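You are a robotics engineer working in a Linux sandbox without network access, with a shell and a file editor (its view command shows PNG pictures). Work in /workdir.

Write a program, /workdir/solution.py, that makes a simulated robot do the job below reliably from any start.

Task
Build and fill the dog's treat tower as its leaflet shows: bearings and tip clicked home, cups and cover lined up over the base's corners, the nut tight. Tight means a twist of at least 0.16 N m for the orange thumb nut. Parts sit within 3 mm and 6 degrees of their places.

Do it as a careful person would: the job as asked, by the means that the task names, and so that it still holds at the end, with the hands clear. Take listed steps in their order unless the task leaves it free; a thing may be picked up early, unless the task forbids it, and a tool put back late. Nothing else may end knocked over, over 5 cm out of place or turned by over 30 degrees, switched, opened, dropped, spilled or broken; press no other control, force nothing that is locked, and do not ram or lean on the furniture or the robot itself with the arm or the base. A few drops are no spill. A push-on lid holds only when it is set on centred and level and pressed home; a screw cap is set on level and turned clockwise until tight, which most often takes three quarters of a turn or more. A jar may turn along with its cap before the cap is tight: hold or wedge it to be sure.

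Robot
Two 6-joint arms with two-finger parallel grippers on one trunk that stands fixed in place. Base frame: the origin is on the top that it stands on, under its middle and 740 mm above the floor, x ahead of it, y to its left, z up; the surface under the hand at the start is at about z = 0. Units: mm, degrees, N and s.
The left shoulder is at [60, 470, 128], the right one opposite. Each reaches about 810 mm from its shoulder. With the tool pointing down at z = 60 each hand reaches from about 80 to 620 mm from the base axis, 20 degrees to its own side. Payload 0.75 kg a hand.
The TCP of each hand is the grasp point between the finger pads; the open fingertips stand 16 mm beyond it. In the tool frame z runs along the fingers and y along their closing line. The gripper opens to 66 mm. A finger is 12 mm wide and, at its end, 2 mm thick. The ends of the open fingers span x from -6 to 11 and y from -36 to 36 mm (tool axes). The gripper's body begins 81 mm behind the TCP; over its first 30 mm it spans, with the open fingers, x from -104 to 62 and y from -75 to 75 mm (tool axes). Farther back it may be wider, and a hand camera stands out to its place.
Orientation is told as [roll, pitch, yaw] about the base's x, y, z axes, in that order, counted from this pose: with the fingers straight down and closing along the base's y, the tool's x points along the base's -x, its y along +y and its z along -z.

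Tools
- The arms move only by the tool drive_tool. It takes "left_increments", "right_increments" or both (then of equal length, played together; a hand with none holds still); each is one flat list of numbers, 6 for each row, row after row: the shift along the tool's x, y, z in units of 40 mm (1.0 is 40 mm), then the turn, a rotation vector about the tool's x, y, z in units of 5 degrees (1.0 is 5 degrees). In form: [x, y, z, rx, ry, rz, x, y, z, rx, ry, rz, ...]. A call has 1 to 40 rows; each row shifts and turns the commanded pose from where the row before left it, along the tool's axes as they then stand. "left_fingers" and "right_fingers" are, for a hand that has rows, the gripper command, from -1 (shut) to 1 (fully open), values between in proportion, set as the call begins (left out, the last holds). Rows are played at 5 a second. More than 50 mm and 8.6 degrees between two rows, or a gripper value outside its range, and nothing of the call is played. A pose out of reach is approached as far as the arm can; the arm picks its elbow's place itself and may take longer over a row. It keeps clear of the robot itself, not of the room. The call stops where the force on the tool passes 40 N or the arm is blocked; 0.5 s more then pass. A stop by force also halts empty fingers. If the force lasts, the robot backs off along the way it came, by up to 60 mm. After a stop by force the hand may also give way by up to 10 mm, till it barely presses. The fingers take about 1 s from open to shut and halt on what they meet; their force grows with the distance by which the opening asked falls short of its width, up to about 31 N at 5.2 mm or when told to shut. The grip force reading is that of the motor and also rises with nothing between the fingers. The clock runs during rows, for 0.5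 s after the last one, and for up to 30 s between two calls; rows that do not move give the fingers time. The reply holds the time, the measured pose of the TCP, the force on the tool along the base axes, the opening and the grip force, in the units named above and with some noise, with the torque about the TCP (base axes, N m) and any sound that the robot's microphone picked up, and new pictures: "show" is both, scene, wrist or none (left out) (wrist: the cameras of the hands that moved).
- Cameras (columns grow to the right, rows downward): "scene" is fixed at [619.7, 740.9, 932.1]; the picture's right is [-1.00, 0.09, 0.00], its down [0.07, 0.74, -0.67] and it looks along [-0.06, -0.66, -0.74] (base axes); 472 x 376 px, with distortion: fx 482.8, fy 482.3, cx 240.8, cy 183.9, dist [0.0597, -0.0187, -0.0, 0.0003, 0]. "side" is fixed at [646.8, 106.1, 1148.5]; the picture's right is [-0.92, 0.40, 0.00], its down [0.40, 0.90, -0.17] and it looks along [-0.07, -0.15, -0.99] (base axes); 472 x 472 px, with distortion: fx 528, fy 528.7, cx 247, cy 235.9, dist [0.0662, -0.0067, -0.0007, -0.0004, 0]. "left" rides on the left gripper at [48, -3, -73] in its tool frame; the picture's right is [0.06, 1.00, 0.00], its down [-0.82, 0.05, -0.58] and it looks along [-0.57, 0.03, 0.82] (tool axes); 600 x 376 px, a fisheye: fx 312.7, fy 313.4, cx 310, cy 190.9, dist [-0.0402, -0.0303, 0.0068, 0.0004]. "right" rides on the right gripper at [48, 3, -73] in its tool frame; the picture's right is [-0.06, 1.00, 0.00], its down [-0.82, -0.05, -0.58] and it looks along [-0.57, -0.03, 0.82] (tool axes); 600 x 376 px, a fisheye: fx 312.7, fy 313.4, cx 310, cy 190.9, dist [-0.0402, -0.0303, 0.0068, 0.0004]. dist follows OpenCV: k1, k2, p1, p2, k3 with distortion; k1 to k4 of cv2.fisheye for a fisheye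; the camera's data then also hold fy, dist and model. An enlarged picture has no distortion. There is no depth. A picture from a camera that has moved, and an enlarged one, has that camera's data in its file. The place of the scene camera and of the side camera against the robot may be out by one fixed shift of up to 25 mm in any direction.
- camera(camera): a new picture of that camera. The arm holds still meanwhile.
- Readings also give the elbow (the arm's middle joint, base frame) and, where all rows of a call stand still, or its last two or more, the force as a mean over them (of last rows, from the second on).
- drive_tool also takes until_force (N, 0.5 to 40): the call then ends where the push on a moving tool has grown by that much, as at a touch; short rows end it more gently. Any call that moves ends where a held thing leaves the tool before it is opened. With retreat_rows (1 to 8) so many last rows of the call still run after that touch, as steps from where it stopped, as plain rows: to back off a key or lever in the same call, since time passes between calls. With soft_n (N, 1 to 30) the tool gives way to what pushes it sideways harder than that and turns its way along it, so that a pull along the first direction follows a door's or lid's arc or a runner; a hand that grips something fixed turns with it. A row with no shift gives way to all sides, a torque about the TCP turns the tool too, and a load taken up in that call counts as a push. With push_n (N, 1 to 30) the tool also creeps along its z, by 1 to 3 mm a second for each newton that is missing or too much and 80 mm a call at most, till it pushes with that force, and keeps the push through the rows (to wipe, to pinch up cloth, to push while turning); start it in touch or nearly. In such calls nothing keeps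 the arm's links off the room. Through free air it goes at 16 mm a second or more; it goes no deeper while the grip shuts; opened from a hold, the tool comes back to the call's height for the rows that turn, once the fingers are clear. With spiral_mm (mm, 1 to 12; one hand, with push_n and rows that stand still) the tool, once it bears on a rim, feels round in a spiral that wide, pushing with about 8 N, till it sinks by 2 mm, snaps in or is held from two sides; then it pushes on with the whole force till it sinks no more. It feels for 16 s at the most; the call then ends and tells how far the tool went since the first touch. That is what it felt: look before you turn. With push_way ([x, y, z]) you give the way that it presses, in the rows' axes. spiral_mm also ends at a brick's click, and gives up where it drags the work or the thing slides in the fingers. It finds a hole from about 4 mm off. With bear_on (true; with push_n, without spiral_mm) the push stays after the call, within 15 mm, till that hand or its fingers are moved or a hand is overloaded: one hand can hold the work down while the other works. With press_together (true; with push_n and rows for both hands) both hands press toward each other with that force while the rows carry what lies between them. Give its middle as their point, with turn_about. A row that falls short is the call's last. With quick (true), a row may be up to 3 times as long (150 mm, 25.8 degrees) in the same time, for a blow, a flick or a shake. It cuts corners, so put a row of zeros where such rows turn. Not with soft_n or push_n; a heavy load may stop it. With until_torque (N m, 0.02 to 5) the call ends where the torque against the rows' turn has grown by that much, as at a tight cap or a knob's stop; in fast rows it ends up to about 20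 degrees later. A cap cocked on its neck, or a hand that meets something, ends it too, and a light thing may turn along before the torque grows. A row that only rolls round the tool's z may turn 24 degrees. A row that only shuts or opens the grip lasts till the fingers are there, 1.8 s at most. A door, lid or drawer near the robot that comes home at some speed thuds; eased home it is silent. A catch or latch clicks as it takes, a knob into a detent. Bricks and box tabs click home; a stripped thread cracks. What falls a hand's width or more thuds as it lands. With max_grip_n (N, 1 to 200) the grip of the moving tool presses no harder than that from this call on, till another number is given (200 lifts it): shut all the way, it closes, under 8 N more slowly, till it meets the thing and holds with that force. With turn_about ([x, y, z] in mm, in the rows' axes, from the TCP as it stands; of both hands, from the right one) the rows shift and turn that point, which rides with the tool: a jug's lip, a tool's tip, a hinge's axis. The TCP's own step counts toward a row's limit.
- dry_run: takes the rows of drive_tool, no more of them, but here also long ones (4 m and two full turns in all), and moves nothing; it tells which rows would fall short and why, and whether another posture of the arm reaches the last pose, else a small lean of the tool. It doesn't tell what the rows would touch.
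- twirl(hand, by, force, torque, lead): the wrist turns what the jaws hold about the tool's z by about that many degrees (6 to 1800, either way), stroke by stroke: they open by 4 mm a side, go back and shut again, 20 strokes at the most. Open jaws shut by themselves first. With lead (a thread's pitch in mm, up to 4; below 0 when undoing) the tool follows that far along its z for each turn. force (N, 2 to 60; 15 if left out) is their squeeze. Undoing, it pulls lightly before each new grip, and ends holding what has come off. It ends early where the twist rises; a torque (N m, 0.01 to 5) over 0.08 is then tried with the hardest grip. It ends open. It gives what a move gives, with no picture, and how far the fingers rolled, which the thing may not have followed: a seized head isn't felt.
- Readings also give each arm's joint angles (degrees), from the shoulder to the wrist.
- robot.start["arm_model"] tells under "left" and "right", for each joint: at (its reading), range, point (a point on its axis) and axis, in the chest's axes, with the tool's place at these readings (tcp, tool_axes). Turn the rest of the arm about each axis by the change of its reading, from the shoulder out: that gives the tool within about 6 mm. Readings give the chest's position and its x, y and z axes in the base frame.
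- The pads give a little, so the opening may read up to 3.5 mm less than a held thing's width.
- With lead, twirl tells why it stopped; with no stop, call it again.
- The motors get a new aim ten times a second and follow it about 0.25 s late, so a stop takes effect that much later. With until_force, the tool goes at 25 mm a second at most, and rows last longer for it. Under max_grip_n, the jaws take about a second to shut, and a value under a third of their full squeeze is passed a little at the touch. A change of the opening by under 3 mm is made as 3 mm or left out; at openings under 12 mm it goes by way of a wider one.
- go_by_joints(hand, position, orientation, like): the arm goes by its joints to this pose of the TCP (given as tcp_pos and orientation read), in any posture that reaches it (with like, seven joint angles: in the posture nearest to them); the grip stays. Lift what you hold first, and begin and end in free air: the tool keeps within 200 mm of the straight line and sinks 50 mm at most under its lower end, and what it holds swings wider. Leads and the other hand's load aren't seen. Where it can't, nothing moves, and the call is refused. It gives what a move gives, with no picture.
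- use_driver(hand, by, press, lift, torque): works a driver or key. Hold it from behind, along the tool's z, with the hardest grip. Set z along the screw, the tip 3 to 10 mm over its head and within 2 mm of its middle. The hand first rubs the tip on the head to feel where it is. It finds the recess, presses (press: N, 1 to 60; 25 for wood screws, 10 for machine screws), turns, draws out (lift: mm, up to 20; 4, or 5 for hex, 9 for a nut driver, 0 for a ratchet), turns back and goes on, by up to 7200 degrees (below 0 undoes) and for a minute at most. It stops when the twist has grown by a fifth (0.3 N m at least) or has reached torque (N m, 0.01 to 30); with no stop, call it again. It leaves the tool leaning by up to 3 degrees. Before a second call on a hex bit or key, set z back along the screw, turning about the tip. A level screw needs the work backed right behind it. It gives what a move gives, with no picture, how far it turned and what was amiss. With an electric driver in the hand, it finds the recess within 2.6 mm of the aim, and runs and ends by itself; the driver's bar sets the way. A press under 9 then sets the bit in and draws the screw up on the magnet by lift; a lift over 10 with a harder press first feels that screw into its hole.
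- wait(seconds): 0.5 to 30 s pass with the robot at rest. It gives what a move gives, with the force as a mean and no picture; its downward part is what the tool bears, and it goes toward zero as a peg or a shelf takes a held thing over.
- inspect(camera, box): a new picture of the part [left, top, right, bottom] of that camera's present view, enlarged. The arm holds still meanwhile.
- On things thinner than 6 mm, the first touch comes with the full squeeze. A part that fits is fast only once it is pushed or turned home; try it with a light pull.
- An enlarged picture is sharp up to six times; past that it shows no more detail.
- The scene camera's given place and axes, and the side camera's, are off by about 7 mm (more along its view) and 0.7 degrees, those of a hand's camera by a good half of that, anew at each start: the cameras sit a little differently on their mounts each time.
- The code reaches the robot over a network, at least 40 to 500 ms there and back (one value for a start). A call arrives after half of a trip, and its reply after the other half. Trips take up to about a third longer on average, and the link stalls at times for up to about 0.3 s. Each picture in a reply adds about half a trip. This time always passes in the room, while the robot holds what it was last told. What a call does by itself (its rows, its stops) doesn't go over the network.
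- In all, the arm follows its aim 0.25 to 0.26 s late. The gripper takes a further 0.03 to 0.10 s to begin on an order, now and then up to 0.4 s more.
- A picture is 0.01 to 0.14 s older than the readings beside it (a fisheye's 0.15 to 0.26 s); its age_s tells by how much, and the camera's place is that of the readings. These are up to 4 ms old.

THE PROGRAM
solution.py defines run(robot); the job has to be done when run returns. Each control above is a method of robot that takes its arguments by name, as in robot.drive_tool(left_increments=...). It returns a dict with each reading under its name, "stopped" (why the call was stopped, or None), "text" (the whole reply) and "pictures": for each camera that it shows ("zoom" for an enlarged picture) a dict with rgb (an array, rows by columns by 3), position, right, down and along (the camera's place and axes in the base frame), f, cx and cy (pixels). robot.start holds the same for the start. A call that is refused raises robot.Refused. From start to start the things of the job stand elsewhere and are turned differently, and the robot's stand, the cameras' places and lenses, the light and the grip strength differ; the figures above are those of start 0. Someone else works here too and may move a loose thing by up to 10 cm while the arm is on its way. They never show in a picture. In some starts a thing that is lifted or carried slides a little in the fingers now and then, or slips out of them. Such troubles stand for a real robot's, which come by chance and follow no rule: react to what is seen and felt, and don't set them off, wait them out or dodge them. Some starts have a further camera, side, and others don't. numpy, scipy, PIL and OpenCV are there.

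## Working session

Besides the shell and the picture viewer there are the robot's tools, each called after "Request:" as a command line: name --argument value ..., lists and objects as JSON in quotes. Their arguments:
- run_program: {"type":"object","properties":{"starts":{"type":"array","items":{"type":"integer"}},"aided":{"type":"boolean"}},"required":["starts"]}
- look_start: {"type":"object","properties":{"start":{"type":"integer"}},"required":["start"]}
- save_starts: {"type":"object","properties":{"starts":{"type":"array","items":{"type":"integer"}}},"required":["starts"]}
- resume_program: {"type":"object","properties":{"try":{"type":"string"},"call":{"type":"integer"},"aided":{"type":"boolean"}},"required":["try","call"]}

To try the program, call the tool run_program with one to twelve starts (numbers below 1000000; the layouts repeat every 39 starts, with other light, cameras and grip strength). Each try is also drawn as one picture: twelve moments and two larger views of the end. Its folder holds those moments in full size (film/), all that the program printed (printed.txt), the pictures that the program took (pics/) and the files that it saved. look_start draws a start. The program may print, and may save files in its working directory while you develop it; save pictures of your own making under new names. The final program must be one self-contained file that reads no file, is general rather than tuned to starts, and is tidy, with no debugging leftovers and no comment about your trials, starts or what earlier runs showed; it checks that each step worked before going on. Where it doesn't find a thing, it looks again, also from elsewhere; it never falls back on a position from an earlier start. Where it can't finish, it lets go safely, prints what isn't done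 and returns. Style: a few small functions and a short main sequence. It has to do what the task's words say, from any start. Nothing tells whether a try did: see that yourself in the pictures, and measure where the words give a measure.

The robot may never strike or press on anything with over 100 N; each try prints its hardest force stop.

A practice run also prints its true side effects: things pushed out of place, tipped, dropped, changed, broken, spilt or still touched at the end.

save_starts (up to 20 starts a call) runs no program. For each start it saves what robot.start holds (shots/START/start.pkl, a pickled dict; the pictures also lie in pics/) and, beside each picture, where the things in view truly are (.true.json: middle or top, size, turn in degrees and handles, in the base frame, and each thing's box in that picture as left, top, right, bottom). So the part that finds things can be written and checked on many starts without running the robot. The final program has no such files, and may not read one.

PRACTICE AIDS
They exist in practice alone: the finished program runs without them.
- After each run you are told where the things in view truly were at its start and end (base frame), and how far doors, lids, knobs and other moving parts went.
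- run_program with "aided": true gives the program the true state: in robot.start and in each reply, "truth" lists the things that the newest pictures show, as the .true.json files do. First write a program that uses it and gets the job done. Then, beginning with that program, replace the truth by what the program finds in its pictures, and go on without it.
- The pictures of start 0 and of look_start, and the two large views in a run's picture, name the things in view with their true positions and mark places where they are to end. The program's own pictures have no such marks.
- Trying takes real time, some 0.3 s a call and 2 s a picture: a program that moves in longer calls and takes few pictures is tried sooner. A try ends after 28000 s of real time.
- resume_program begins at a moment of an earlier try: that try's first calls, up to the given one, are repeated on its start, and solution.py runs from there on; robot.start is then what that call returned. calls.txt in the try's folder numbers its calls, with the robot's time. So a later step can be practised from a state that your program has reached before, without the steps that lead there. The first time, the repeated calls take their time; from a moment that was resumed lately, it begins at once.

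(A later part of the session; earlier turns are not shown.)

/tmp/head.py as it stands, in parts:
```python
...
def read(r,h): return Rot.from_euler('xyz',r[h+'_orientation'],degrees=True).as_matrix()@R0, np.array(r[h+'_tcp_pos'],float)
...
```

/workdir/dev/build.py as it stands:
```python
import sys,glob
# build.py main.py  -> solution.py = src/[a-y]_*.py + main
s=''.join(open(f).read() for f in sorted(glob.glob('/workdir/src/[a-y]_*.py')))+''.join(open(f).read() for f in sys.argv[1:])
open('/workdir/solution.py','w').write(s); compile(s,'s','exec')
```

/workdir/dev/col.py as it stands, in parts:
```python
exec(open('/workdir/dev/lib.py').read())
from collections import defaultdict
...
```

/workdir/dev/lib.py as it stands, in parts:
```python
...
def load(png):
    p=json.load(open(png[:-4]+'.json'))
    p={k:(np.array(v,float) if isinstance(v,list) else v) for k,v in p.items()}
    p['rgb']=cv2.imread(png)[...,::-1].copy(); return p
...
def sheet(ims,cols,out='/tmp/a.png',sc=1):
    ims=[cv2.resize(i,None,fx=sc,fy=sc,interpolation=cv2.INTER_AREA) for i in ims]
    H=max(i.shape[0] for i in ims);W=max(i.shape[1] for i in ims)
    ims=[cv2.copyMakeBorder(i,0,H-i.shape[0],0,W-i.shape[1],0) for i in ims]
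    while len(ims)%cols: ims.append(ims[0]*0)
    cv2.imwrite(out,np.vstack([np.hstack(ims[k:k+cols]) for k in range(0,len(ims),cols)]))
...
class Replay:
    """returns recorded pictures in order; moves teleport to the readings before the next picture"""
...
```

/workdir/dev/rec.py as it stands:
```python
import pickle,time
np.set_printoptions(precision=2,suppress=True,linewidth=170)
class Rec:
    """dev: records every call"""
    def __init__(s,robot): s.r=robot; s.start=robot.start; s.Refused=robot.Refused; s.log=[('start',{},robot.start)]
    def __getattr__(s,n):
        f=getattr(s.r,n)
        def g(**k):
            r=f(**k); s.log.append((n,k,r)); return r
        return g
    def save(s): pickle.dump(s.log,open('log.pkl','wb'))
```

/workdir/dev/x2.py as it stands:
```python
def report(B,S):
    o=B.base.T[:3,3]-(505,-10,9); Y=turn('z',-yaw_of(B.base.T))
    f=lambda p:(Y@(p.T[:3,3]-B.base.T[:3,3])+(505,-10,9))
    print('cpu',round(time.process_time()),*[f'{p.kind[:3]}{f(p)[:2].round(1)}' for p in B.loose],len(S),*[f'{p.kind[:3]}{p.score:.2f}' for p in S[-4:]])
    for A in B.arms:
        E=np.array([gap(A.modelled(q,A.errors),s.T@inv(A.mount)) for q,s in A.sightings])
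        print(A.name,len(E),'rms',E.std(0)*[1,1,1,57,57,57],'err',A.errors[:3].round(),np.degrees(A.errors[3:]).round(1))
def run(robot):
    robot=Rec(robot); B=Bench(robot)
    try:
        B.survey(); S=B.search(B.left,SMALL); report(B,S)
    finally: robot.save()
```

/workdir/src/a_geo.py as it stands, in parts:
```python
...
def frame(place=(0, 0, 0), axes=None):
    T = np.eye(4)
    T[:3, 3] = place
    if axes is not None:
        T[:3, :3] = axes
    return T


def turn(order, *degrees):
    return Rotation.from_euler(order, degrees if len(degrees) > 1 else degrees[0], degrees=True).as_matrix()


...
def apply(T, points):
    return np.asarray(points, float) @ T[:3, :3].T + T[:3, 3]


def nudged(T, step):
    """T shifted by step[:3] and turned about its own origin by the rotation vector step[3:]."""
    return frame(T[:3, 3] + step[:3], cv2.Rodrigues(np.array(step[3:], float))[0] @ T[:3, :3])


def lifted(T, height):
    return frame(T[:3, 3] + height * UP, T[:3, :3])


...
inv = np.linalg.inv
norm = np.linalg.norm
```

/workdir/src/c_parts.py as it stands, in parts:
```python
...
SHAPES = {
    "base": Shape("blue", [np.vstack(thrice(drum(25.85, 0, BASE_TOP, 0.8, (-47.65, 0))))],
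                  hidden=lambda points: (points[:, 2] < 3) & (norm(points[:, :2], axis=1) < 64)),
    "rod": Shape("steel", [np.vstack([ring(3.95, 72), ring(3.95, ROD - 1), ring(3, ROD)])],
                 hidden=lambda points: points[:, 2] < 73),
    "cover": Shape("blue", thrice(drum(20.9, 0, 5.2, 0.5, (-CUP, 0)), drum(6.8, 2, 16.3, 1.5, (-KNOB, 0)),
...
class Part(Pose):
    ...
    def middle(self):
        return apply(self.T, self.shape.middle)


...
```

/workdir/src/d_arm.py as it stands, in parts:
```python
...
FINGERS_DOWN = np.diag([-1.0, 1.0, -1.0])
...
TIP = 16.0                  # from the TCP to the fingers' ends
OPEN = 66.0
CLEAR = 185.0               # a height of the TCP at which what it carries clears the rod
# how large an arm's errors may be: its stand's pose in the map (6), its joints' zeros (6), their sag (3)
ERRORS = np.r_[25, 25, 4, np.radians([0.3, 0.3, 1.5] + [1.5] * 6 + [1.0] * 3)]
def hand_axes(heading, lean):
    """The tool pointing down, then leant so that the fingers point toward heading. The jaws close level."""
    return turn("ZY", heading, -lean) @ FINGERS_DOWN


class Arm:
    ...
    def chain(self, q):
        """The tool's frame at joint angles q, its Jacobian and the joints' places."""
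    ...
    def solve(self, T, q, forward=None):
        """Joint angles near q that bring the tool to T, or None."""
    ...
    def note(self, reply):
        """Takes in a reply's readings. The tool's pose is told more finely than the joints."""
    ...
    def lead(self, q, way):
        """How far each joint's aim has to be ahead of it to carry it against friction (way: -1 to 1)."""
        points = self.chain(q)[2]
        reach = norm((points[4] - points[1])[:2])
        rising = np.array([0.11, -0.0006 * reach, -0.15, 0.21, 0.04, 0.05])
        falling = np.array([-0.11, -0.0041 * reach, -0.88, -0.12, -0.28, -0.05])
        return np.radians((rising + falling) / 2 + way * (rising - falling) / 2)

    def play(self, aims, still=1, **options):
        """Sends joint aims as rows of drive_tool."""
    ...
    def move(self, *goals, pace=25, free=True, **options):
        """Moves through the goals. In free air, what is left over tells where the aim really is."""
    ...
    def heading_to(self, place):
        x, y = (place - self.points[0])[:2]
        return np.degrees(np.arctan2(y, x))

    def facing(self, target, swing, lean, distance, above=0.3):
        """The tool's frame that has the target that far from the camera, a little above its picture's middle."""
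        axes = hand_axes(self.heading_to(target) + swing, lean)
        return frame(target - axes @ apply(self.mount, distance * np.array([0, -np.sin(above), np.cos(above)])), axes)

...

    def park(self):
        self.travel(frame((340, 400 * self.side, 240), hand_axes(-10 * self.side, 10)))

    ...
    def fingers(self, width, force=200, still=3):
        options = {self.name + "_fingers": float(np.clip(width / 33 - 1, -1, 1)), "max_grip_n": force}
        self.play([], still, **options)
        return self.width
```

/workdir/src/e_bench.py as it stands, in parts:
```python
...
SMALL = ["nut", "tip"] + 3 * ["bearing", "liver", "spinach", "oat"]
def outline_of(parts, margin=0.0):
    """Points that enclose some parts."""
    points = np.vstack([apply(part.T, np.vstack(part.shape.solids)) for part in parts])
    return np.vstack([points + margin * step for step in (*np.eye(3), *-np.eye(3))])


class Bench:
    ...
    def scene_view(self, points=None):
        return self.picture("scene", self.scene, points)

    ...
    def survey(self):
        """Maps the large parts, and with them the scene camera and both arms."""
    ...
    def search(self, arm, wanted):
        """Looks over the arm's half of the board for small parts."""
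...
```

Request:
run_program --starts '[5]'

```text
start 5: the program crashed; ended at 80 s after 38 calls; force stops 0; side effects: none; picture: runs/011_start5/film.png
truly, at the start (base frame, mm): cup tier middle [601.0, -170.0, 19.0], turned 90.0 degrees; liver treat middle [625.0, 195.0, 17.0], turned 90.0 degrees; liver treat middle [570.0, 255.0, 17.0], turned 140.0 degrees; liver treat middle [515.0, 315.0, 17.0], turned -170.0 degrees; cup tier middle [455.0, -315.0, 19.0], turned 90.0 degrees; spinach treat middle [570.0, 195.0, 17.0], turned 115.0 degrees; spinach treat middle [515.0, 255.0, 17.0], turned 165.0 degrees; spinach treat middle [625.0, 315.0, 17.0], turned -145.0 degrees; cup tier middle [601.0, -315.0, 19.0], turned 90.0 degrees; oat treat middle [515.0, 195.0, 17.0], turned 140.0 degrees; oat treat middle [625.0, 255.0, 17.0], turned -170.0 degrees; oat treat middle [570.0, 315.0, 17.0], turned -120.0 degrees; treat tower cover middle [455.0, -170.0, 17.0], turned 90.0 degrees; skate bearing middle [430.0, 180.0, 19.0], turned 90.0 degrees; skate bearing middle [430.0, 240.0, 19.0], turned 90.0 degrees; skate bearing middle [430.0, 300.0, 19.0], turned 90.0 degrees
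truly, at the end (base frame, mm): cup tier middle [601.0, -170.0, 19.0], turned 90.0 degrees; liver treat middle [625.0, 195.0, 17.0], turned 90.0 degrees; liver treat middle [570.0, 255.0, 17.0], turned 140.0 degrees; liver treat middle [515.0, 315.0, 17.0], turned -170.0 degrees; cup tier middle [455.0, -315.0, 19.0], turned 90.0 degrees; spinach treat middle [570.0, 195.0, 17.0], turned 115.0 degrees; spinach treat middle [515.0, 255.0, 17.0], turned 165.0 degrees; spinach treat middle [625.0, 315.0, 17.0], turned -145.0 degrees; cup tier middle [601.0, -315.0, 19.0], turned 90.0 degrees; oat treat middle [515.0, 195.0, 17.0], turned 140.0 degrees; oat treat middle [625.0, 255.0, 17.0], turned -170.0 degrees; oat treat middle [570.0, 315.0, 17.0], turned -120.0 degrees; treat tower cover middle [455.0, -170.0, 17.0], turned 90.0 degrees; skate bearing middle [430.0, 180.0, 19.0], turned 90.0 degrees; skate bearing middle [430.0, 240.0, 19.0], turned 90.0 degrees; skate bearing middle [430.0, 300.0, 19.0], turned 90.0 degrees
Traceback (most recent call last):
  File "solution.py", line 732, in run
    B.survey(); S=B.search(B.left,SMALL); report(B,S)
                  ~~~~~~~~^^^^^^^^^^^^^^
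  File "solution.py", line 706, in search
    arm.travel(arm.facing(np.array([x, arm.side * y, BOARD]), 0, 8, 260), still=3)
    ~~~~~~~~~~^^^^^^^^^^^^^^^^^^^^^^^^^^^^^^^^^^^^^^^^^^^^^^^^^^^^^^^^^^^^^^^^^^^^
  File "solution.py", line 580, in travel
    return self.move(*ends, goal, pace=35, **options)
           ~~~~~~~~~^^^^^^^^^^^^^^^^^^^^^^^^^^^^^^^^^
  File "solution.py", line 556, in move
    path, aims, last, begin = self.track(goals, pace), [], self.q, self.q
                              ~~~~~~~~~~^^^^^^^^^^^^^
  File "solution.py", line 550, in track
    raise Trouble(f"the {self.name} hand can't reach {np.round(T[:3, 3])}")
<run_path>.Trouble: the left hand can't reach [538. 142. 185.]
```

```bash
cd /workdir && python3 - <<'E'
s=open('src/d_arm.py').read()
i=s.index('    def facing('); j=s.index('    def park(')
s=s[:i]+'''    def reaches(self, T):
        """Whether the tool gets to T with the elbow still a little bent."""
        wrist = apply(inv(nudged(np.eye(4), self.errors[:6])) @ T, (0, 0, -WRIST))
        return norm(wrist - self.points[1]) < STRETCH

    def facing(self, target, swing, lean, distance, above=0.3):
        """The tool's frame that has the target that far from the camera, a little above its picture's middle."""
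        for lean in range(lean, 50):
            axes = hand_axes(self.heading_to(target) + swing, lean)
            T = frame(target - axes @ apply(self.mount, distance * np.array([0, -np.sin(above), np.cos(above)])), axes)
            if self.reaches(T):
                break
        return T

    def raised(self, T):
        """T brought up to a height that clears everything, and in as far as the arm needs."""
        T, inward = lifted(T, max(0, CLEAR - T[2, 3])), turn("z", self.heading_to(T[:3, 3])) @ (-2, 0, 0)
        for _ in range(100):
            T = T if self.reaches(T) else frame(T[:3, 3] + inward, T[:3, :3])
        return T

    def travel(self, goal, **options):
        return self.move(self.raised(self.T), self.raised(goal), goal, pace=35, **options)

'''+s[j:]
s=s.replace('''OPEN = 66.0
''','''WRIST = 200.0               # from the wrist to the TCP
STRETCH = 592.0             # from the shoulder to the wrist, at the most
OPEN = 66.0
''')
open('src/d_arm.py','w').write(s)
s=open('src/e_bench.py').read()
s=s.replace("CLEAR = 185.0               # a height of the TCP at which what it carries clears the rod\n","")
open('src/e_bench.py','w').write(s)
E
python3 dev/build.py dev/rec.py dev/x2.py
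cat > dev/t_survey.py <<'E'
exec(open('/workdir/dev/lib.py').read()); import time
exec(open('/workdir/dev/x2.py').read())
for r in sys.argv[1:]:
    B=Bench(Replay(r)); B.survey()
    try: S=B.search(B.left,SMALL)
    except Exception as e: S=[]; print(repr(e))
    print(r); report(B,S)
E
python3 dev/t_survey.py 011_start5
```

```text
TypeError("'NoneType' object is not subscriptable")
011_start5
cpu 15 cov[ 466.7 -170.7] yel[ 466.8 -316.3] tea[ 613.4 -171.1] pin[ 613.3 -316.5] 0
left 4 rms [0.14 0.25 0.07 0.06 0.02 0.03] err [-31. -23.   1.] [ 0.1 -0.1  0.3  0.4  0.3 -0.2 -2.3 -3.3 -4.5 -0.2  0.1  0.2]
right 8 rms [0.18 0.18 0.18 0.03 0.04 0.03] err [ -8. -27.   2.] [-0.   0.2  0.5  0.8  0.3 -0.4 -0.6  1.3  1.   0.2  0.  -0.4]
```

Request:
run_program --starts '[4,20,30,37]'

```text
start 4: the program ran to its end; ended at 93 s after 45 calls; force stops 0; side effects: none; picture: runs/012_start4/film.png
truly, at the start (base frame, mm): cup tier middle [601.0, -170.0, 19.0], turned 90.0 degrees; liver treat middle [625.0, 195.0, 17.0], turned 90.0 degrees; liver treat middle [570.0, 255.0, 17.0], turned 140.0 degrees; liver treat middle [515.0, 315.0, 17.0], turned -170.0 degrees; cup tier middle [455.0, -315.0, 19.0], turned 90.0 degrees; spinach treat middle [570.0, 195.0, 17.0], turned 115.0 degrees; spinach treat middle [515.0, 255.0, 17.0], turned 165.0 degrees; spinach treat middle [625.0, 315.0, 17.0], turned -145.0 degrees; cup tier middle [601.0, -315.0, 19.0], turned 90.0 degrees; oat treat middle [515.0, 195.0, 17.0], turned 140.0 degrees; oat treat middle [625.0, 255.0, 17.0], turned -170.0 degrees; oat treat middle [570.0, 315.0, 17.0], turned -120.0 degrees; treat tower cover middle [455.0, -170.0, 17.0], turned 90.0 degrees; skate bearing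 middle [430.0, 180.0, 19.0], turned 90.0 degrees; skate bearing middle [430.0, 240.0, 19.0], turned 90.0 degrees; skate bearing middle [430.0, 300.0, 19.0], turned 90.0 degrees
truly, at the end (base frame, mm): cup tier middle [601.0, -170.0, 19.0], turned 90.0 degrees; liver treat middle [625.0, 195.0, 17.0], turned 90.0 degrees; liver treat middle [570.0, 255.0, 17.0], turned 140.0 degrees; liver treat middle [515.0, 315.0, 17.0], turned -170.0 degrees; cup tier middle [455.0, -315.0, 19.0], turned 90.0 degrees; spinach treat middle [570.0, 195.0, 17.0], turned 115.0 degrees; spinach treat middle [515.0, 255.0, 17.0], turned 165.0 degrees; spinach treat middle [625.0, 315.0, 17.0], turned -145.0 degrees; cup tier middle [601.0, -315.0, 19.0], turned 90.0 degrees; oat treat middle [515.0, 195.0, 17.0], turned 140.0 degrees; oat treat middle [625.0, 255.0, 17.0], turned -170.0 degrees; oat treat middle [570.0, 315.0, 17.0], turned -120.0 degrees; treat tower cover middle [455.0, -170.0, 17.0], turned 90.0 degrees; skate bearing middle [430.0, 180.0, 19.0], turned 90.0 degrees; skate bearing middle [430.0, 240.0, 19.0], turned 90.0 degrees; skate bearing middle [430.0, 300.0, 19.0], turned 90.0 degrees
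cpu 13 cov[ 466.8 -170.3] yel[ 467.  -315.6] tea[ 613.3 -170.4] pin[ 613.2 -315.7] 14 nut0.68 bea0.57 bea0.56 bea0.54
left 4 rms [0.13 0.16 0.23 0.04 0.04 0.03] err [-14. -11.   2.] [-0.1  0.1  0.   0.3 -0.  -0.4 -0.7  0.8  2.1 -0.2  0.1 -0. ]
right 8 rms [0.08 0.18 0.15 0.03 0.03 0.02] err [-17. -13.   2.] [ 0.   0.2 -0.5  0.   0.2 -0.4  1.7 -1.5 -0.4  0.1 -0.2 -0.3]

start 20: the program ran to its end; ended at 90 s after 45 calls; force stops 0; side effects: none; picture: runs/012_start20/film.png
truly, at the start (base frame, mm): cup tier middle [601.0, -170.0, 19.0], turned 90.0 degrees; liver treat middle [625.0, 195.0, 17.0], turned 90.0 degrees; liver treat middle [570.0, 255.0, 17.0], turned 140.0 degrees; liver treat middle [515.0, 315.0, 17.0], turned -170.0 degrees; cup tier middle [455.0, -315.0, 19.0], turned 90.0 degrees; spinach treat middle [570.0, 195.0, 17.0], turned 115.0 degrees; spinach treat middle [515.0, 255.0, 17.0], turned 165.0 degrees; spinach treat middle [625.0, 315.0, 17.0], turned -145.0 degrees; cup tier middle [601.0, -315.0, 19.0], turned 90.0 degrees; oat treat middle [515.0, 195.0, 17.0], turned 140.0 degrees; oat treat middle [625.0, 255.0, 17.0], turned -170.0 degrees; oat treat middle [570.0, 315.0, 17.0], turned -120.0 degrees; treat tower cover middle [455.0, -170.0, 17.0], turned 90.0 degrees; skate bearing middle [430.0, 180.0, 19.0], turned 90.0 degrees; skate bearing middle [430.0, 240.0, 19.0], turned 90.0 degrees; skate bearing middle [430.0, 300.0, 19.0], turned 90.0 degrees
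truly, at the end (base frame, mm): cup tier middle [601.0, -170.0, 19.0], turned 90.0 degrees; liver treat middle [625.0, 195.0, 17.0], turned 90.0 degrees; liver treat middle [570.0, 255.0, 17.0], turned 140.0 degrees; liver treat middle [515.0, 315.0, 17.0], turned -170.0 degrees; cup tier middle [455.0, -315.0, 19.0], turned 90.0 degrees; spinach treat middle [570.0, 195.0, 17.0], turned 115.0 degrees; spinach treat middle [515.0, 255.0, 17.0], turned 165.0 degrees; spinach treat middle [625.0, 315.0, 17.0], turned -145.0 degrees; cup tier middle [601.0, -315.0, 19.0], turned 90.0 degrees; oat treat middle [515.0, 195.0, 17.0], turned 140.0 degrees; oat treat middle [625.0, 255.0, 17.0], turned -170.0 degrees; oat treat middle [570.0, 315.0, 17.0], turned -120.0 degrees; treat tower cover middle [455.0, -170.0, 17.0], turned 90.0 degrees; skate bearing middle [430.0, 180.0, 19.0], turned 90.0 degrees; skate bearing middle [430.0, 240.0, 19.0], turned 90.0 degrees; skate bearing middle [430.0, 300.0, 19.0], turned 90.0 degrees
cpu 14 cov[ 466.8 -170.6] yel[ 466.9 -315.9] pin[ 613.1 -316. ] tea[ 613.4 -170.7] 14 nut0.69 bea0.59 bea0.59 bea0.59
left 4 rms [0.22 0.11 0.13 0.07 0.04 0.03] err [ 14. -34.   2.] [ 0.  -0.1  0.2 -0.8  0.1  0.   1.5  2.3  0.6  0.  -0.1  0. ]
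right 8 rms [0.07 0.13 0.18 0.04 0.04 0.02] err [  8. -36.   1.] [-0.1  0.4  0.7  0.6 -0.  -0.2 -2.5  0.2  2.3  0.3 -0.3 -0.2]

start 30: the program ran to its end; ended at 93 s after 45 calls; force stops 0; side effects: none; picture: runs/012_start30/film.png
truly, at the start (base frame, mm): cup tier middle [601.0, -170.0, 19.0], turned 90.0 degrees; liver treat middle [625.0, 195.0, 17.0], turned 90.0 degrees; liver treat middle [570.0, 255.0, 17.0], turned 140.0 degrees; liver treat middle [515.0, 315.0, 17.0], turned -170.0 degrees; cup tier middle [455.0, -315.0, 19.0], turned 90.0 degrees; spinach treat middle [570.0, 195.0, 17.0], turned 115.0 degrees; spinach treat middle [515.0, 255.0, 17.0], turned 165.0 degrees; spinach treat middle [625.0, 315.0, 17.0], turned -145.0 degrees; cup tier middle [601.0, -315.0, 19.0], turned 90.0 degrees; oat treat middle [515.0, 195.0, 17.0], turned 140.0 degrees; oat treat middle [625.0, 255.0, 17.0], turned -170.0 degrees; oat treat middle [570.0, 315.0, 17.0], turned -120.0 degrees; treat tower cover middle [455.0, -170.0, 17.0], turned 90.0 degrees; skate bearing middle [430.0, 180.0, 19.0], turned 90.0 degrees; skate bearing middle [430.0, 240.0, 19.0], turned 90.0 degrees; skate bearing middle [430.0, 300.0, 19.0], turned 90.0 degrees
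truly, at the end (base frame, mm): cup tier middle [601.0, -170.0, 19.0], turned 90.0 degrees; liver treat middle [625.0, 195.0, 17.0], turned 90.0 degrees; liver treat middle [570.0, 255.0, 17.0], turned 140.0 degrees; liver treat middle [515.0, 315.0, 17.0], turned -170.0 degrees; cup tier middle [455.0, -315.0, 19.0], turned 90.0 degrees; spinach treat middle [570.0, 195.0, 17.0], turned 115.0 degrees; spinach treat middle [515.0, 255.0, 17.0], turned 165.0 degrees; spinach treat middle [625.0, 315.0, 17.0], turned -145.0 degrees; cup tier middle [601.0, -315.0, 19.0], turned 90.0 degrees; oat treat middle [515.0, 195.0, 17.0], turned 140.0 degrees; oat treat middle [625.0, 255.0, 17.0], turned -170.0 degrees; oat treat middle [570.0, 315.0, 17.0], turned -120.0 degrees; treat tower cover middle [455.0, -170.0, 17.0], turned 90.0 degrees; skate bearing middle [430.0, 180.0, 19.0], turned 90.0 degrees; skate bearing middle [430.0, 240.0, 19.0], turned 90.0 degrees; skate bearing middle [430.0, 300.0, 19.0], turned 90.0 degrees
cpu 13 cov[ 466.6 -170.6] tea[ 613.2 -170.8] pin[ 612.8 -316.2] yel[ 466.4 -316.1] 14 bea0.54 bea0.49 bea0.34 nut0.26
left 4 rms [0.24 0.17 0.11 0.09 0.05 0.04] err [-15.  12.   5.] [ 0.1 -0.1  0.1  0.4  0.2 -0.1 -1.   0.7 -1.9 -0.3 -0.1 -0.1]
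right 8 rms [0.16 0.1  0.18 0.04 0.05 0.03] err [-15.  10.   2.] [ 0.   0.  -1.  -0.6  0.1  0.1  3.8 -0.4 -2.9  0.2 -0.  -0.1]

start 37: the program ran to its end; ended at 88 s after 45 calls; force stops 0; side effects: none; picture: runs/012_start37/film.png
truly, at the start (base frame, mm): cup tier middle [601.0, -170.0, 19.0], turned 90.0 degrees; liver treat middle [625.0, 195.0, 17.0], turned 90.0 degrees; liver treat middle [570.0, 255.0, 17.0], turned 140.0 degrees; liver treat middle [515.0, 315.0, 17.0], turned -170.0 degrees; cup tier middle [455.0, -315.0, 19.0], turned 90.0 degrees; spinach treat middle [570.0, 195.0, 17.0], turned 115.0 degrees; spinach treat middle [515.0, 255.0, 17.0], turned 165.0 degrees; spinach treat middle [625.0, 315.0, 17.0], turned -145.0 degrees; cup tier middle [601.0, -315.0, 19.0], turned 90.0 degrees; oat treat middle [515.0, 195.0, 17.0], turned 140.0 degrees; oat treat middle [625.0, 255.0, 17.0], turned -170.0 degrees; oat treat middle [570.0, 315.0, 17.0], turned -120.0 degrees; treat tower cover middle [455.0, -170.0, 17.0], turned 90.0 degrees; skate bearing middle [430.0, 180.0, 19.0], turned 90.0 degrees; skate bearing middle [430.0, 240.0, 19.0], turned 90.0 degrees; skate bearing middle [430.0, 300.0, 19.0], turned 90.0 degrees
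truly, at the end (base frame, mm): cup tier middle [601.0, -170.0, 19.0], turned 90.0 degrees; liver treat middle [625.0, 195.0, 17.0], turned 90.0 degrees; liver treat middle [570.0, 255.0, 17.0], turned 140.0 degrees; liver treat middle [515.0, 315.0, 17.0], turned -170.0 degrees; cup tier middle [455.0, -315.0, 19.0], turned 90.0 degrees; spinach treat middle [570.0, 195.0, 17.0], turned 115.0 degrees; spinach treat middle [515.0, 255.0, 17.0], turned 165.0 degrees; spinach treat middle [625.0, 315.0, 17.0], turned -145.0 degrees; cup tier middle [601.0, -315.0, 19.0], turned 90.0 degrees; oat treat middle [515.0, 195.0, 17.0], turned 140.0 degrees; oat treat middle [625.0, 255.0, 17.0], turned -170.0 degrees; oat treat middle [570.0, 315.0, 17.0], turned -120.0 degrees; treat tower cover middle [455.0, -170.0, 17.0], turned 90.0 degrees; skate bearing middle [430.0, 180.0, 19.0], turned 90.0 degrees; skate bearing middle [430.0, 240.0, 19.0], turned 90.0 degrees; skate bearing middle [430.0, 300.0, 19.0], turned 90.0 degrees
cpu 14 cov[ 466.7 -170.7] pin[ 613.2 -316.4] tea[ 613.5 -170.9] yel[ 466.7 -316.1] 14 nut0.65 bea0.63 bea0.59 bea0.58
left 4 rms [0.23 0.11 0.17 0.07 0.04 0.02] err [  7. -15.   2.] [ 0.1 -0.1  0.3 -0.6  0.1 -0.   1.  -0.1 -0.4 -0.  -0.2  0. ]
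right 8 rms [0.1  0.05 0.19 0.06 0.03 0.02] err [ -1. -16.   1.] [ 0.1 -0.  -0.3 -0.2  0.2 -0.3  2.2 -3.2 -1.1  0.1 -0.1  0.1]
```

```bash
cd /workdir && cp -r src bak/src_1
cat > dev/rec.py <<'E'
import pickle,time,os
np.set_printoptions(precision=2,suppress=True,linewidth=170)
class Rec:
    """dev: records every call"""
    def __init__(s,robot): s.r=robot; s.start=robot.start; s.Refused=robot.Refused; s.log=[('start',{},robot.start)]; s.first=0; s.notes=[]
    def __getattr__(s,n):
        f=getattr(s.r,n)
        def g(**k):
            r=f(**k); s.log.append((n,k,r)); return r
        return g
    def save(s): pickle.dump(s.log,open('log.pkl','wb')); checkpoint(s.notes,'notes')
    @property
    def n(s): return s.first+len(s.log)-1
def checkpoint(B,name):
    class P(pickle.Pickler):
        def persistent_id(s,o):
            if isinstance(o,Rec) or type(o).__name__=='Replay': return ('robot',0)
            if isinstance(o,type) and globals().get(o.__name__) is o and o.__module__==Rec.__module__: return ('cls',o.__name__)
            if isinstance(o,Shape):
                k=[k for k,v in SHAPES.items() if v is o]; return ('shape',k[0] if k else 'rod')
    with open(f'{name}.pkl','wb') as f: P(f).dump(B)
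def restore(path,robot=None):
    class U(pickle.Unpickler):
        def persistent_load(s,p): return robot if p[0]=='robot' else globals()[p[1]] if p[0]=='cls' else SHAPES[p[1]]
    return U(open(path,'rb')).load()
def mark(B,name):
    B.calls=B.robot.n; checkpoint(B,'state_'+name); print('#',name,'call',B.calls)
def begin(robot,state=None):
    robot=Rec(robot)
    if state:
        B=restore(f'/workdir/runs/{state}.pkl',robot); robot.first=B.calls; return B
    return Bench(robot)
E
sed -i '/self.dbg = views/d;/self.dbg2 = views/d' src/e_bench.py
cat > dev/x3.py <<'E'
def run(robot):
    B=begin(robot); N=B.robot.notes
    try:
        B.survey(); B.loose+=B.search(B.left,SMALL); mark(B,'survey')
        A=B.left; rod=B.base.T[:3,3]
        def at(p,h,lean): ax=hand_axes(h,lean); return frame(np.array(p)-ax@(5,0,16),ax)
        def log(tag): N.append((tag,A.aim.copy(),A.q.copy(),A.way.copy(),A.T,A.force,A.reply['left_torque']))
        h=A.heading_to(rod); A.fingers(0,still=5)
        A.travel(at(rod+(0,0,150),h,30),still=3)
        T=A.chain(A.aim)[0]; A.note(B.robot.go_by_joints(hand='left',position=T[:3,3].tolist(),orientation=Rotation.from_matrix(T[:3,:3]@FINGERS_DOWN).as_euler('xyz',degrees=True).tolist())); log('sync')
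        for k in range(3): A.play([],2); log('still')
        for j in (0,4,3,1,2):
            for sg in (1,-1):
                A.way=A.way.copy(); A.way[j]=sg; a=A.aim.copy(); a[j]=A.q[j]+A.lead(A.q,A.way)[j]-sg*np.radians(0.1); A.play([a]); log(('j',j,sg))
                for k in range(5): a=A.aim.copy(); a[j]+=sg*np.radians(0.06); A.play([a]); log(('j',j,sg))
        p=rod+(15,30,12)
        A.move(at(p+(0,0,130),h,30),at(p+(0,0,8),h,30),pace=15); log('above')
        for d in (6,4,3,2,1,0,-1,-2,-3,-5): A.move(at(p+(0,0,d),h,30),free=False); log(('touch',d))
        T0=A.chain(A.aim)[0]; q=A.aim
        for d in ((0,0,-10),(0,0,-20),(0,0,-35),(0,0,-50),(5,-5,-50),(-5,5,-50),(-5,-5,-50),(5,5,-50),(0,0,-50),(0,0,-25),(0,0,0)):
            q=A.solve(frame(T0[:3,3]+d,T0[:3,:3]),q,lambda q:A.chain(q)[0]); ok=A.play([(A.aim+q)/2,q],3); log(('press',d)); print(d,A.force,A.T[:3,3]-rod,ok)
            if not ok: break
        A.move(at(p+(0,0,95),h,30)); d=turn('z',h+90)@(1,0,0)
        A.move(at(rod+(0,0,100)+d*14,h,30),pace=10)
        for s in (9,5,1,-3):
            A.move(at(rod+(0,0,100)+d*s,h,30),pace=3,free=False); log(('side',s)); print(s,(apply(A.T,(5,0,16))-rod)@d,A.force); B.scene_view(outline_of([B.base],10).tolist()+[rod+(0,0,130)])
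        A.move(at(rod+(0,0,100)+d*20,h,30),pace=5); A.park()
    finally: B.robot.save()
E
python3 dev/build.py dev/rec.py dev/x3.py
```

```text
(no output)
```

Request:
run_program --starts '[4]'

```text
start 4: the program ran to its end; ended at 207 s after 138 calls; force stops 1, the hardest at 44 N; side effects: none; picture: runs/013_start4/film.png
truly, at the start (base frame, mm): cup tier middle [601.0, -170.0, 19.0], turned 90.0 degrees; liver treat middle [625.0, 195.0, 17.0], turned 90.0 degrees; liver treat middle [570.0, 255.0, 17.0], turned 140.0 degrees; liver treat middle [515.0, 315.0, 17.0], turned -170.0 degrees; cup tier middle [455.0, -315.0, 19.0], turned 90.0 degrees; spinach treat middle [570.0, 195.0, 17.0], turned 115.0 degrees; spinach treat middle [515.0, 255.0, 17.0], turned 165.0 degrees; spinach treat middle [625.0, 315.0, 17.0], turned -145.0 degrees; cup tier middle [601.0, -315.0, 19.0], turned 90.0 degrees; oat treat middle [515.0, 195.0, 17.0], turned 140.0 degrees; oat treat middle [625.0, 255.0, 17.0], turned -170.0 degrees; oat treat middle [570.0, 315.0, 17.0], turned -120.0 degrees; treat tower cover middle [455.0, -170.0, 17.0], turned 90.0 degrees; skate bearing middle [430.0, 180.0, 19.0], turned 90.0 degrees; skate bearing middle [430.0, 240.0, 19.0], turned 90.0 degrees; skate bearing middle [430.0, 300.0, 19.0], turned 90.0 degrees
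truly, at the end (base frame, mm): cup tier middle [601.0, -170.0, 19.0], turned 90.0 degrees; liver treat middle [625.0, 195.0, 17.0], turned 90.0 degrees; liver treat middle [570.0, 255.0, 17.0], turned 140.0 degrees; liver treat middle [515.0, 315.0, 17.0], turned -170.0 degrees; cup tier middle [455.0, -315.0, 19.0], turned 90.0 degrees; spinach treat middle [570.0, 195.0, 17.0], turned 115.0 degrees; spinach treat middle [515.0, 255.0, 17.0], turned 165.0 degrees; spinach treat middle [625.0, 315.0, 17.0], turned -145.0 degrees; cup tier middle [601.0, -315.0, 19.0], turned 90.0 degrees; oat treat middle [515.0, 195.0, 17.0], turned 140.0 degrees; oat treat middle [625.0, 255.0, 17.0], turned -170.0 degrees; oat treat middle [570.0, 315.0, 17.0], turned -120.0 degrees; treat tower cover middle [455.0, -170.0, 17.0], turned 90.0 degrees; skate bearing middle [430.0, 180.0, 19.0], turned 90.0 degrees; skate bearing middle [430.0, 240.0, 19.0], turned 90.0 degrees; skate bearing middle [430.0, 300.0, 19.0], turned 90.0 degrees
# survey call 45
(0, 0, -10) [-6.1  5.6 16.7] [15.6  29.66 31.27] True
(0, 0, -20) [-8.   8.1 23.2] [17.25 27.64 31.14] True
(0, 0, -35) [-12.6  12.6  30.2] [20.44 24.84 31.16] True
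(0, 0, -50) [-0.3 -0.1  0.4] [23.69 23.38 31.44] False
9 10.812831953947022 [ 6.6 -6.1 -0.4]
5 9.117903766408258 [ 3.6 -3.3 -0.8]
1 9.042706257137885 [ 7.5 -5.2  2.1]
-3 8.986688026835589 [-3.2  5.8  1.4]
```

```bash
cd /workdir && echo "exec(open('/workdir/dev/rec.py').read())" >> dev/lib.py && cat > /tmp/v.py <<'E'
exec(open('/workdir/dev/lib.py').read())
N=restore('runs/013_start4/notes.pkl'); B=restore('runs/013_start4/state_survey.pkl'); A=B.left; rod=B.base.T[:3,3]
pa,pq=N[0][1],N[0][2]
for tag,aim,q,way,T,F,M in N:
    if tag[0]=='j' and tag[1] in (3,): pa,pq=aim,q; continue
    if tag[0] in ('touch','press','side') or tag=='above':
        J=A.chain(q)[1]; print(str(tag).ljust(24),'e',np.degrees(aim-q-A.lead(q,way)),'tip',apply(T,(5,0,16))-rod,'F',F,'tau',(J.T@np.r_[F,np.array(M)*1000]/1000).round(1) if tag[0]=='press' else '')
    else: print(str(tag).ljust(14),'daim',np.degrees(aim-pa)[tag[1]].round(2) if tag[0]=='j' else '','dq',np.degrees(q-pq),'e',np.degrees(aim-q-A.lead(q,way)))
    pa,pq=aim,q
L=pickle.load(open('runs/013_start4/log.pkl','rb'))
print([r['text'] for n,k,r in L if r['stopped']][0][:600])
sheet([r['pictures']['zoom']['rgb'][...,::-1] for n,k,r in L if n=='inspect'][-4:],4)
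E
python3 /tmp/v.py
```

```text
sync           daim  dq [0. 0. 0. 0. 0. 0.] e [-0.09 -0.43  0.95  0.14 -0.27 -0.24]
still          daim  dq [ 0.   -0.01  0.07  0.   -0.04 -0.  ] e [-0.09 -0.42  0.88  0.14 -0.23 -0.23]
still          daim  dq [-0.01 -0.01  0.01  0.    0.01 -0.  ] e [-0.08 -0.41  0.87  0.14 -0.24 -0.23]
still          daim  dq [ 0.01  0.01  0.02 -0.   -0.    0.  ] e [-0.09 -0.42  0.85  0.14 -0.24 -0.23]
('j', 0, 1)    daim -0.01 dq [ 0.01  0.02 -0.01 -0.    0.01  0.  ] e [-0.11 -0.44  0.86  0.14 -0.25 -0.24]
('j', 0, 1)    daim 0.06 dq [-0.    0.06 -0.05  0.   -0.03 -0.  ] e [-0.05 -0.51  0.91  0.14 -0.22 -0.24]
('j', 0, 1)    daim 0.06 dq [ 0.15 -0.01  0.03 -0.02  0.02  0.07] e [-0.14 -0.5   0.88  0.16 -0.24 -0.31]
('j', 0, 1)    daim 0.06 dq [ 0.    0.32 -0.12  0.32 -0.02 -0.33] e [-0.08 -0.81  1.   -0.16 -0.23  0.03]
('j', 0, 1)    daim 0.06 dq [-0.01  0.02  0.41  0.   -0.41 -0.01] e [-0.02 -0.83  0.58 -0.16  0.18  0.04]
('j', 0, 1)    daim 0.06 dq [ 0.04  0.    0.01 -0.02  0.    0.06] e [ 0.01 -0.83  0.57 -0.15  0.18 -0.03]
('j', 0, -1)   daim -0.13 dq [ 0.01 -0.02  0.26 -0.02 -0.1   0.01] e [ 0.09 -0.81  0.32 -0.13  0.28 -0.03]
('j', 0, -1)   daim -0.06 dq [-0.02  0.   -0.    0.07  0.   -0.02] e [ 0.05 -0.81  0.32 -0.19  0.27 -0.01]
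('j', 0, -1)   daim -0.06 dq [-0.01 -0.    0.01 -0.    0.01 -0.  ] e [-0.01 -0.81  0.3  -0.19  0.27 -0.  ]
('j', 0, -1)   daim -0.06 dq [-0.04 -0.01  0.09 -0.01 -0.1  -0.15] e [-0.03 -0.8   0.22 -0.19  0.37  0.14]
('j', 0, -1)   daim -0.06 dq [-0.05 -0.01 -0.    0.04  0.01 -0.03] e [-0.05 -0.79  0.22 -0.23  0.36  0.18]
('j', 0, -1)   daim -0.06 dq [-0.06 -0.01  0.05  0.03  0.03 -0.08] e [-0.05 -0.78  0.17 -0.26  0.33  0.26]
('j', 4, 1)    daim -0.11 dq [-0.01 -0.02  0.02 -0.   -0.01 -0.01] e [-0.04 -0.76  0.14 -0.26 -0.09  0.26]
('j', 4, 1)    daim 0.06 dq [-0.   -0.01  0.01  0.   -0.03 -0.  ] e [-0.03 -0.75  0.14 -0.26 -0.    0.26]
('j', 4, 1)    daim 0.06 dq [0. 0. 0. 0. 0. 0.] e [-0.03 -0.75  0.14 -0.26  0.06  0.26]
('j', 4, 1)    daim 0.06 dq [-0.01 -0.   -0.47 -0.1   0.47  0.39] e [-0.02 -0.74  0.61 -0.16 -0.36 -0.13]
('j', 4, 1)    daim 0.06 dq [-0.01 -0.    0.01  0.    0.01 -0.  ] e [-0.02 -0.74  0.59 -0.16 -0.3  -0.12]
('j', 4, 1)    daim 0.06 dq [-0.    0.02  0.01  0.   -0.11 -0.  ] e [-0.02 -0.76  0.58 -0.17 -0.14 -0.12]
('j', 4, -1)   daim -0.08 dq [-0.    0.01  0.01 -0.    0.03 -0.  ] e [-0.01 -0.77  0.57 -0.16  0.07 -0.12]
('j', 4, -1)   daim -0.06 dq [ 0.   -0.02  0.06  0.   -0.04 -0.  ] e [-0.01 -0.74  0.51 -0.16  0.05 -0.12]
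('j', 4, -1)   daim -0.06 dq [-0.03 -0.    0.01  0.    0.01 -0.02] e [ 0.02 -0.74  0.5  -0.16 -0.02 -0.1 ]
('j', 4, -1)   daim -0.06 dq [-0.   -0.01 -0.69  0.01  0.31  0.01] e [ 0.02 -0.73  1.19 -0.18 -0.39 -0.11]
('j', 4, -1)   daim -0.06 dq [ 0.01  0.04  0.69  0.01 -0.6  -0.05] e [ 0.01 -0.77  0.5  -0.19  0.14 -0.06]
('j', 4, -1)   daim -0.06 dq [-0.01 -0.01  0.01  0.    0.01 -0.  ] e [ 0.02 -0.76  0.49 -0.19  0.07 -0.06]
('j', 1, 1)    daim 0.71 dq [-0.02  0.32 -0.06 -0.15  0.03 -0.04] e [ 0.06 -0.42  0.76  0.13 -0.15 -0.  ]
('j', 1, 1)    daim 0.06 dq [ 0.    0.01  0.   -0.   -0.   -0.  ] e [ 0.06 -0.37  0.75  0.13 -0.15 -0.  ]
('j', 1, 1)    daim 0.06 dq [ 0.01  0.05  0.37  0.   -0.42 -0.  ] e [ 0.05 -0.36  0.39  0.13  0.26  0.  ]
('j', 1, 1)    daim 0.06 dq [ 0.01  0.02 -0.   -0.   -0.02  0.  ] e [ 0.05 -0.32  0.39  0.13  0.28 -0.  ]
('j', 1, 1)    daim 0.06 dq [-0.01 -0.01  0.05  0.   -0.05 -0.  ] e [ 0.05 -0.25  0.33  0.13  0.33  0.  ]
('j', 1, 1)    daim 0.06 dq [-0.02  0.03  0.31 -0.   -0.28 -0.01] e [ 0.07 -0.22  0.02  0.14  0.61  0.01]
('j', 1, -1)   daim -1.62 dq [ 0.04 -0.04 -0.31 -0.2   0.58  0.07] e [ 0.02  0.13  0.33  0.34  0.03 -0.06]
('j', 1, -1)   daim -0.06 dq [-0.02 -0.05 -0.05  0.01  0.06 -0.07] e [ 0.04  0.12  0.38  0.33 -0.03  0.01]
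('j', 1, -1)   daim -0.06 dq [ 0.02 -0.02 -0.2   0.02 -0.29  0.01] e [ 0.03  0.08  0.58  0.31  0.26 -0.  ]
('j', 1, -1)   daim -0.06 dq [-0.01 -0.11  0.51 -0.01 -0.19 -0.01] e [0.04 0.12 0.07 0.32 0.45 0.01]
('j', 1, -1)   daim -0.06 dq [ 0.01 -0.04 -0.17  0.    0.17  0.01] e [0.04 0.11 0.24 0.31 0.28 0.  ]
('j', 1, -1)   daim -0.06 dq [ 0.   -0.03 -0.04  0.    0.07  0.  ] e [0.04 0.08 0.27 0.31 0.21 0.  ]
('j', 2, 1)    daim 0.36 dq [ 0.   -0.41  1.19  0.08 -0.76  0.03] e [ 0.03  0.48 -1.29  0.23  0.97 -0.02]
('j', 2, 1)    daim 0.06 dq [ 0.01 -0.03  0.01  0.   -0.01  0.  ] e [ 0.03  0.51 -1.24  0.23  0.98 -0.03]
('j', 2, 1)    daim 0.06 dq [-0.   -0.05  0.   -0.    0.    0.  ] e [ 0.03  0.57 -1.18  0.23  0.98 -0.03]
('j', 2, 1)    daim 0.06 dq [-0.01 -0.05 -1.49  0.    1.44  0.02] e [ 0.03  0.61  0.37  0.22 -0.47 -0.04]
('j', 2, 1)    daim 0.06 dq [-0.   -0.02  0.    0.   -0.02 -0.  ] e [ 0.03  0.63  0.43  0.22 -0.45 -0.04]
('j', 2, 1)    daim 0.06 dq [-0.01  0.   -0.01  0.   -0.01 -0.  ] e [ 0.04  0.63  0.5   0.22 -0.44 -0.04]
('j', 2, -1)   daim -1.13 dq [ 0.01  0.01  0.17  0.12 -0.81 -0.02] e [ 0.03  0.62 -0.07  0.1   0.37 -0.02]
('j', 2, -1)   daim -0.06 dq [-0.   -0.02 -0.    0.   -0.02 -0.  ] e [ 0.03  0.65 -0.13  0.1   0.39 -0.02]
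('j', 2, -1)   daim -0.06 dq [ 0.01 -0.03 -0.78 -0.04  0.39  0.03] e [ 0.02  0.67  0.59  0.14  0.   -0.05]
('j', 2, -1)   daim -0.06 dq [-0.   -0.02 -0.01  0.    0.01  0.  ] e [ 0.02  0.69  0.54  0.14 -0.01 -0.05]
('j', 2, -1)   daim -0.06 dq [-0.03 -0.01 -0.99  0.03  0.62 -0.05] e [ 0.05  0.7   1.47  0.11 -0.62  0.01]
('j', 2, -1)   daim -0.06 dq [-0.    0.   -0.03  0.   -0.01  0.  ] e [ 0.05  0.69  1.44  0.11 -0.61  0.01]
above                    e [-0.01  0.04 -0.03  0.04 -0.01 -0.07] tip [14.87 30.21 20.39] F [ 0.8 -0.3  2.2] tau 
('touch', 6)             e [ 0.02 -0.09  0.05  0.02  0.01 -0.06] tip [15.27 30.17 17.29] F [-0.4 -0.8  1.3] tau 
('touch', 4)             e [ 0.03 -0.1   0.06  0.03  0.1  -0.07] tip [15.6  30.   15.47] F [-1.1  1.5  3.8] tau 
('touch', 3)             e [-0.06  0.03  0.    0.23  0.15 -0.29] tip [15.35 29.59 15.59] F [ 4.9 -4.4 -1.3] tau 
('touch', 2)             e [-0.01  0.05  0.01 -0.24  0.16  0.01] tip [15.05 29.05 15.  ] F [-2.6  2.6  6. ] tau 
('touch', 1)             e [-0.    0.13  0.01 -0.26  0.16  0.1 ] tip [15.15 28.93 14.91] F [-1.6  1.2 10.9] tau 
('touch', 0)             e [ 0.    0.23  0.01 -0.25  0.14  0.09] tip [15.25 28.92 14.9 ] F [-1.5  2.1 10.2] tau 
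('touch', -1)            e [-0.    0.32  0.   -0.24  0.14  0.12] tip [15.39 28.82 14.91] F [-1.7  1.9  9.5] tau 
('touch', -2)            e [-0.    0.38  0.06 -0.23  0.11  0.11] tip [15.6  28.6  14.92] F [-2.5  2.7  9.4] tau 
('touch', -3)            e [-0.    0.45  0.12 -0.22 -0.02  0.09] tip [15.6  28.6  14.92] F [-6.9  6.1  9.2] tau 
('touch', -5)            e [-0.01  0.61  0.2  -0.22 -0.11  0.07] tip [15.8  28.28 15.01] F [-2.5  2.8 10.5] tau 
('press', (0, 0, -10))   e [ 0.04  1.29  0.55 -0.24 -0.13  0.14] tip [18.34 26.53 15.03] F [-6.1  5.6 16.7] tau [ 0.2 -9.7 -4.   0.1 -0.  -0. ]
('press', (0, 0, -20))   e [ 0.04  2.    0.83 -0.35 -0.16  0.17] tip [20.16 24.3  14.97] F [-8.   8.1 23.2] tau [ -0.1 -13.6  -5.8   0.1  -0.2  -0. ]
('press', (0, 0, -35))   e [ 0.01  3.16  1.05 -0.15  0.07 -0.01] tip [23.71 21.21 15.13] F [-12.6  12.6  30.2] tau [ -0.1 -17.7  -7.    0.2  -0.1   0. ]
('press', (0, 0, -50))   e [ 0.  0. -0.  0.  0.  0.] tip [27.16 19.53 15.5 ] F [-0.3 -0.1  0.4] tau [ 0.1 -0.3 -0.2 -0.  -0.1 -0. ]
('side', 9)              e [ 0.13 -0.06 -0.21  0.09  0.26 -0.04] tip [ 8.18  7.07 98.31] F [ 6.6 -6.1 -0.4] tau 
('side', 5)              e [ 0.33 -0.05  0.61  0.12 -0.51 -0.08] tip [  7.     5.85 102.72] F [ 3.6 -3.3 -0.8] tau 
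('side', 1)              e [ 0.66  0.36 -0.29  0.13  0.45 -0.01] tip [  7.03   5.7  102.95] F [ 7.5 -5.2  2.1] tau 
('side', -3)             e [ 0.95  0.02  0.48  0.35 -0.18  0.14] tip [  7.19   5.43 103.26] F [-3.2  5.8  1.4] tau 
time_s: 189.0
left_tcp_pos: [529.4, 13.7, 40.2]
left_orientation: [1.2, -36.0, -50.4]
left_force: [-0.3, -0.1, 0.4]
left_torque: [0.02, -0.09, 0.04]
left_width: 0.1
left_grip_force: 0.1
left_joint angles: [43.3, 44.8, 0.0, 64.0, 5.2, 35.4, -10.1]
left_elbow: [244.9, 296.2, 298.9]
right_tcp_pos: [352.5, -392.0, 241.1]
right_orientation: [-2.0, -8.9, 10.5]
right_force: [-0.4, -0.6, 0.4]
right_torque: [-0.01, -0.01, 0.0]
right_width: 66.0
right_grip_force: 0.1
right_joint angles: [17.0, -16.3, 0.0, 105.2, -3.0, 82.6, 6.7]
right_elbow: [34.0, -478.2, 433.1]
left joints allow a turn about the tool'
```

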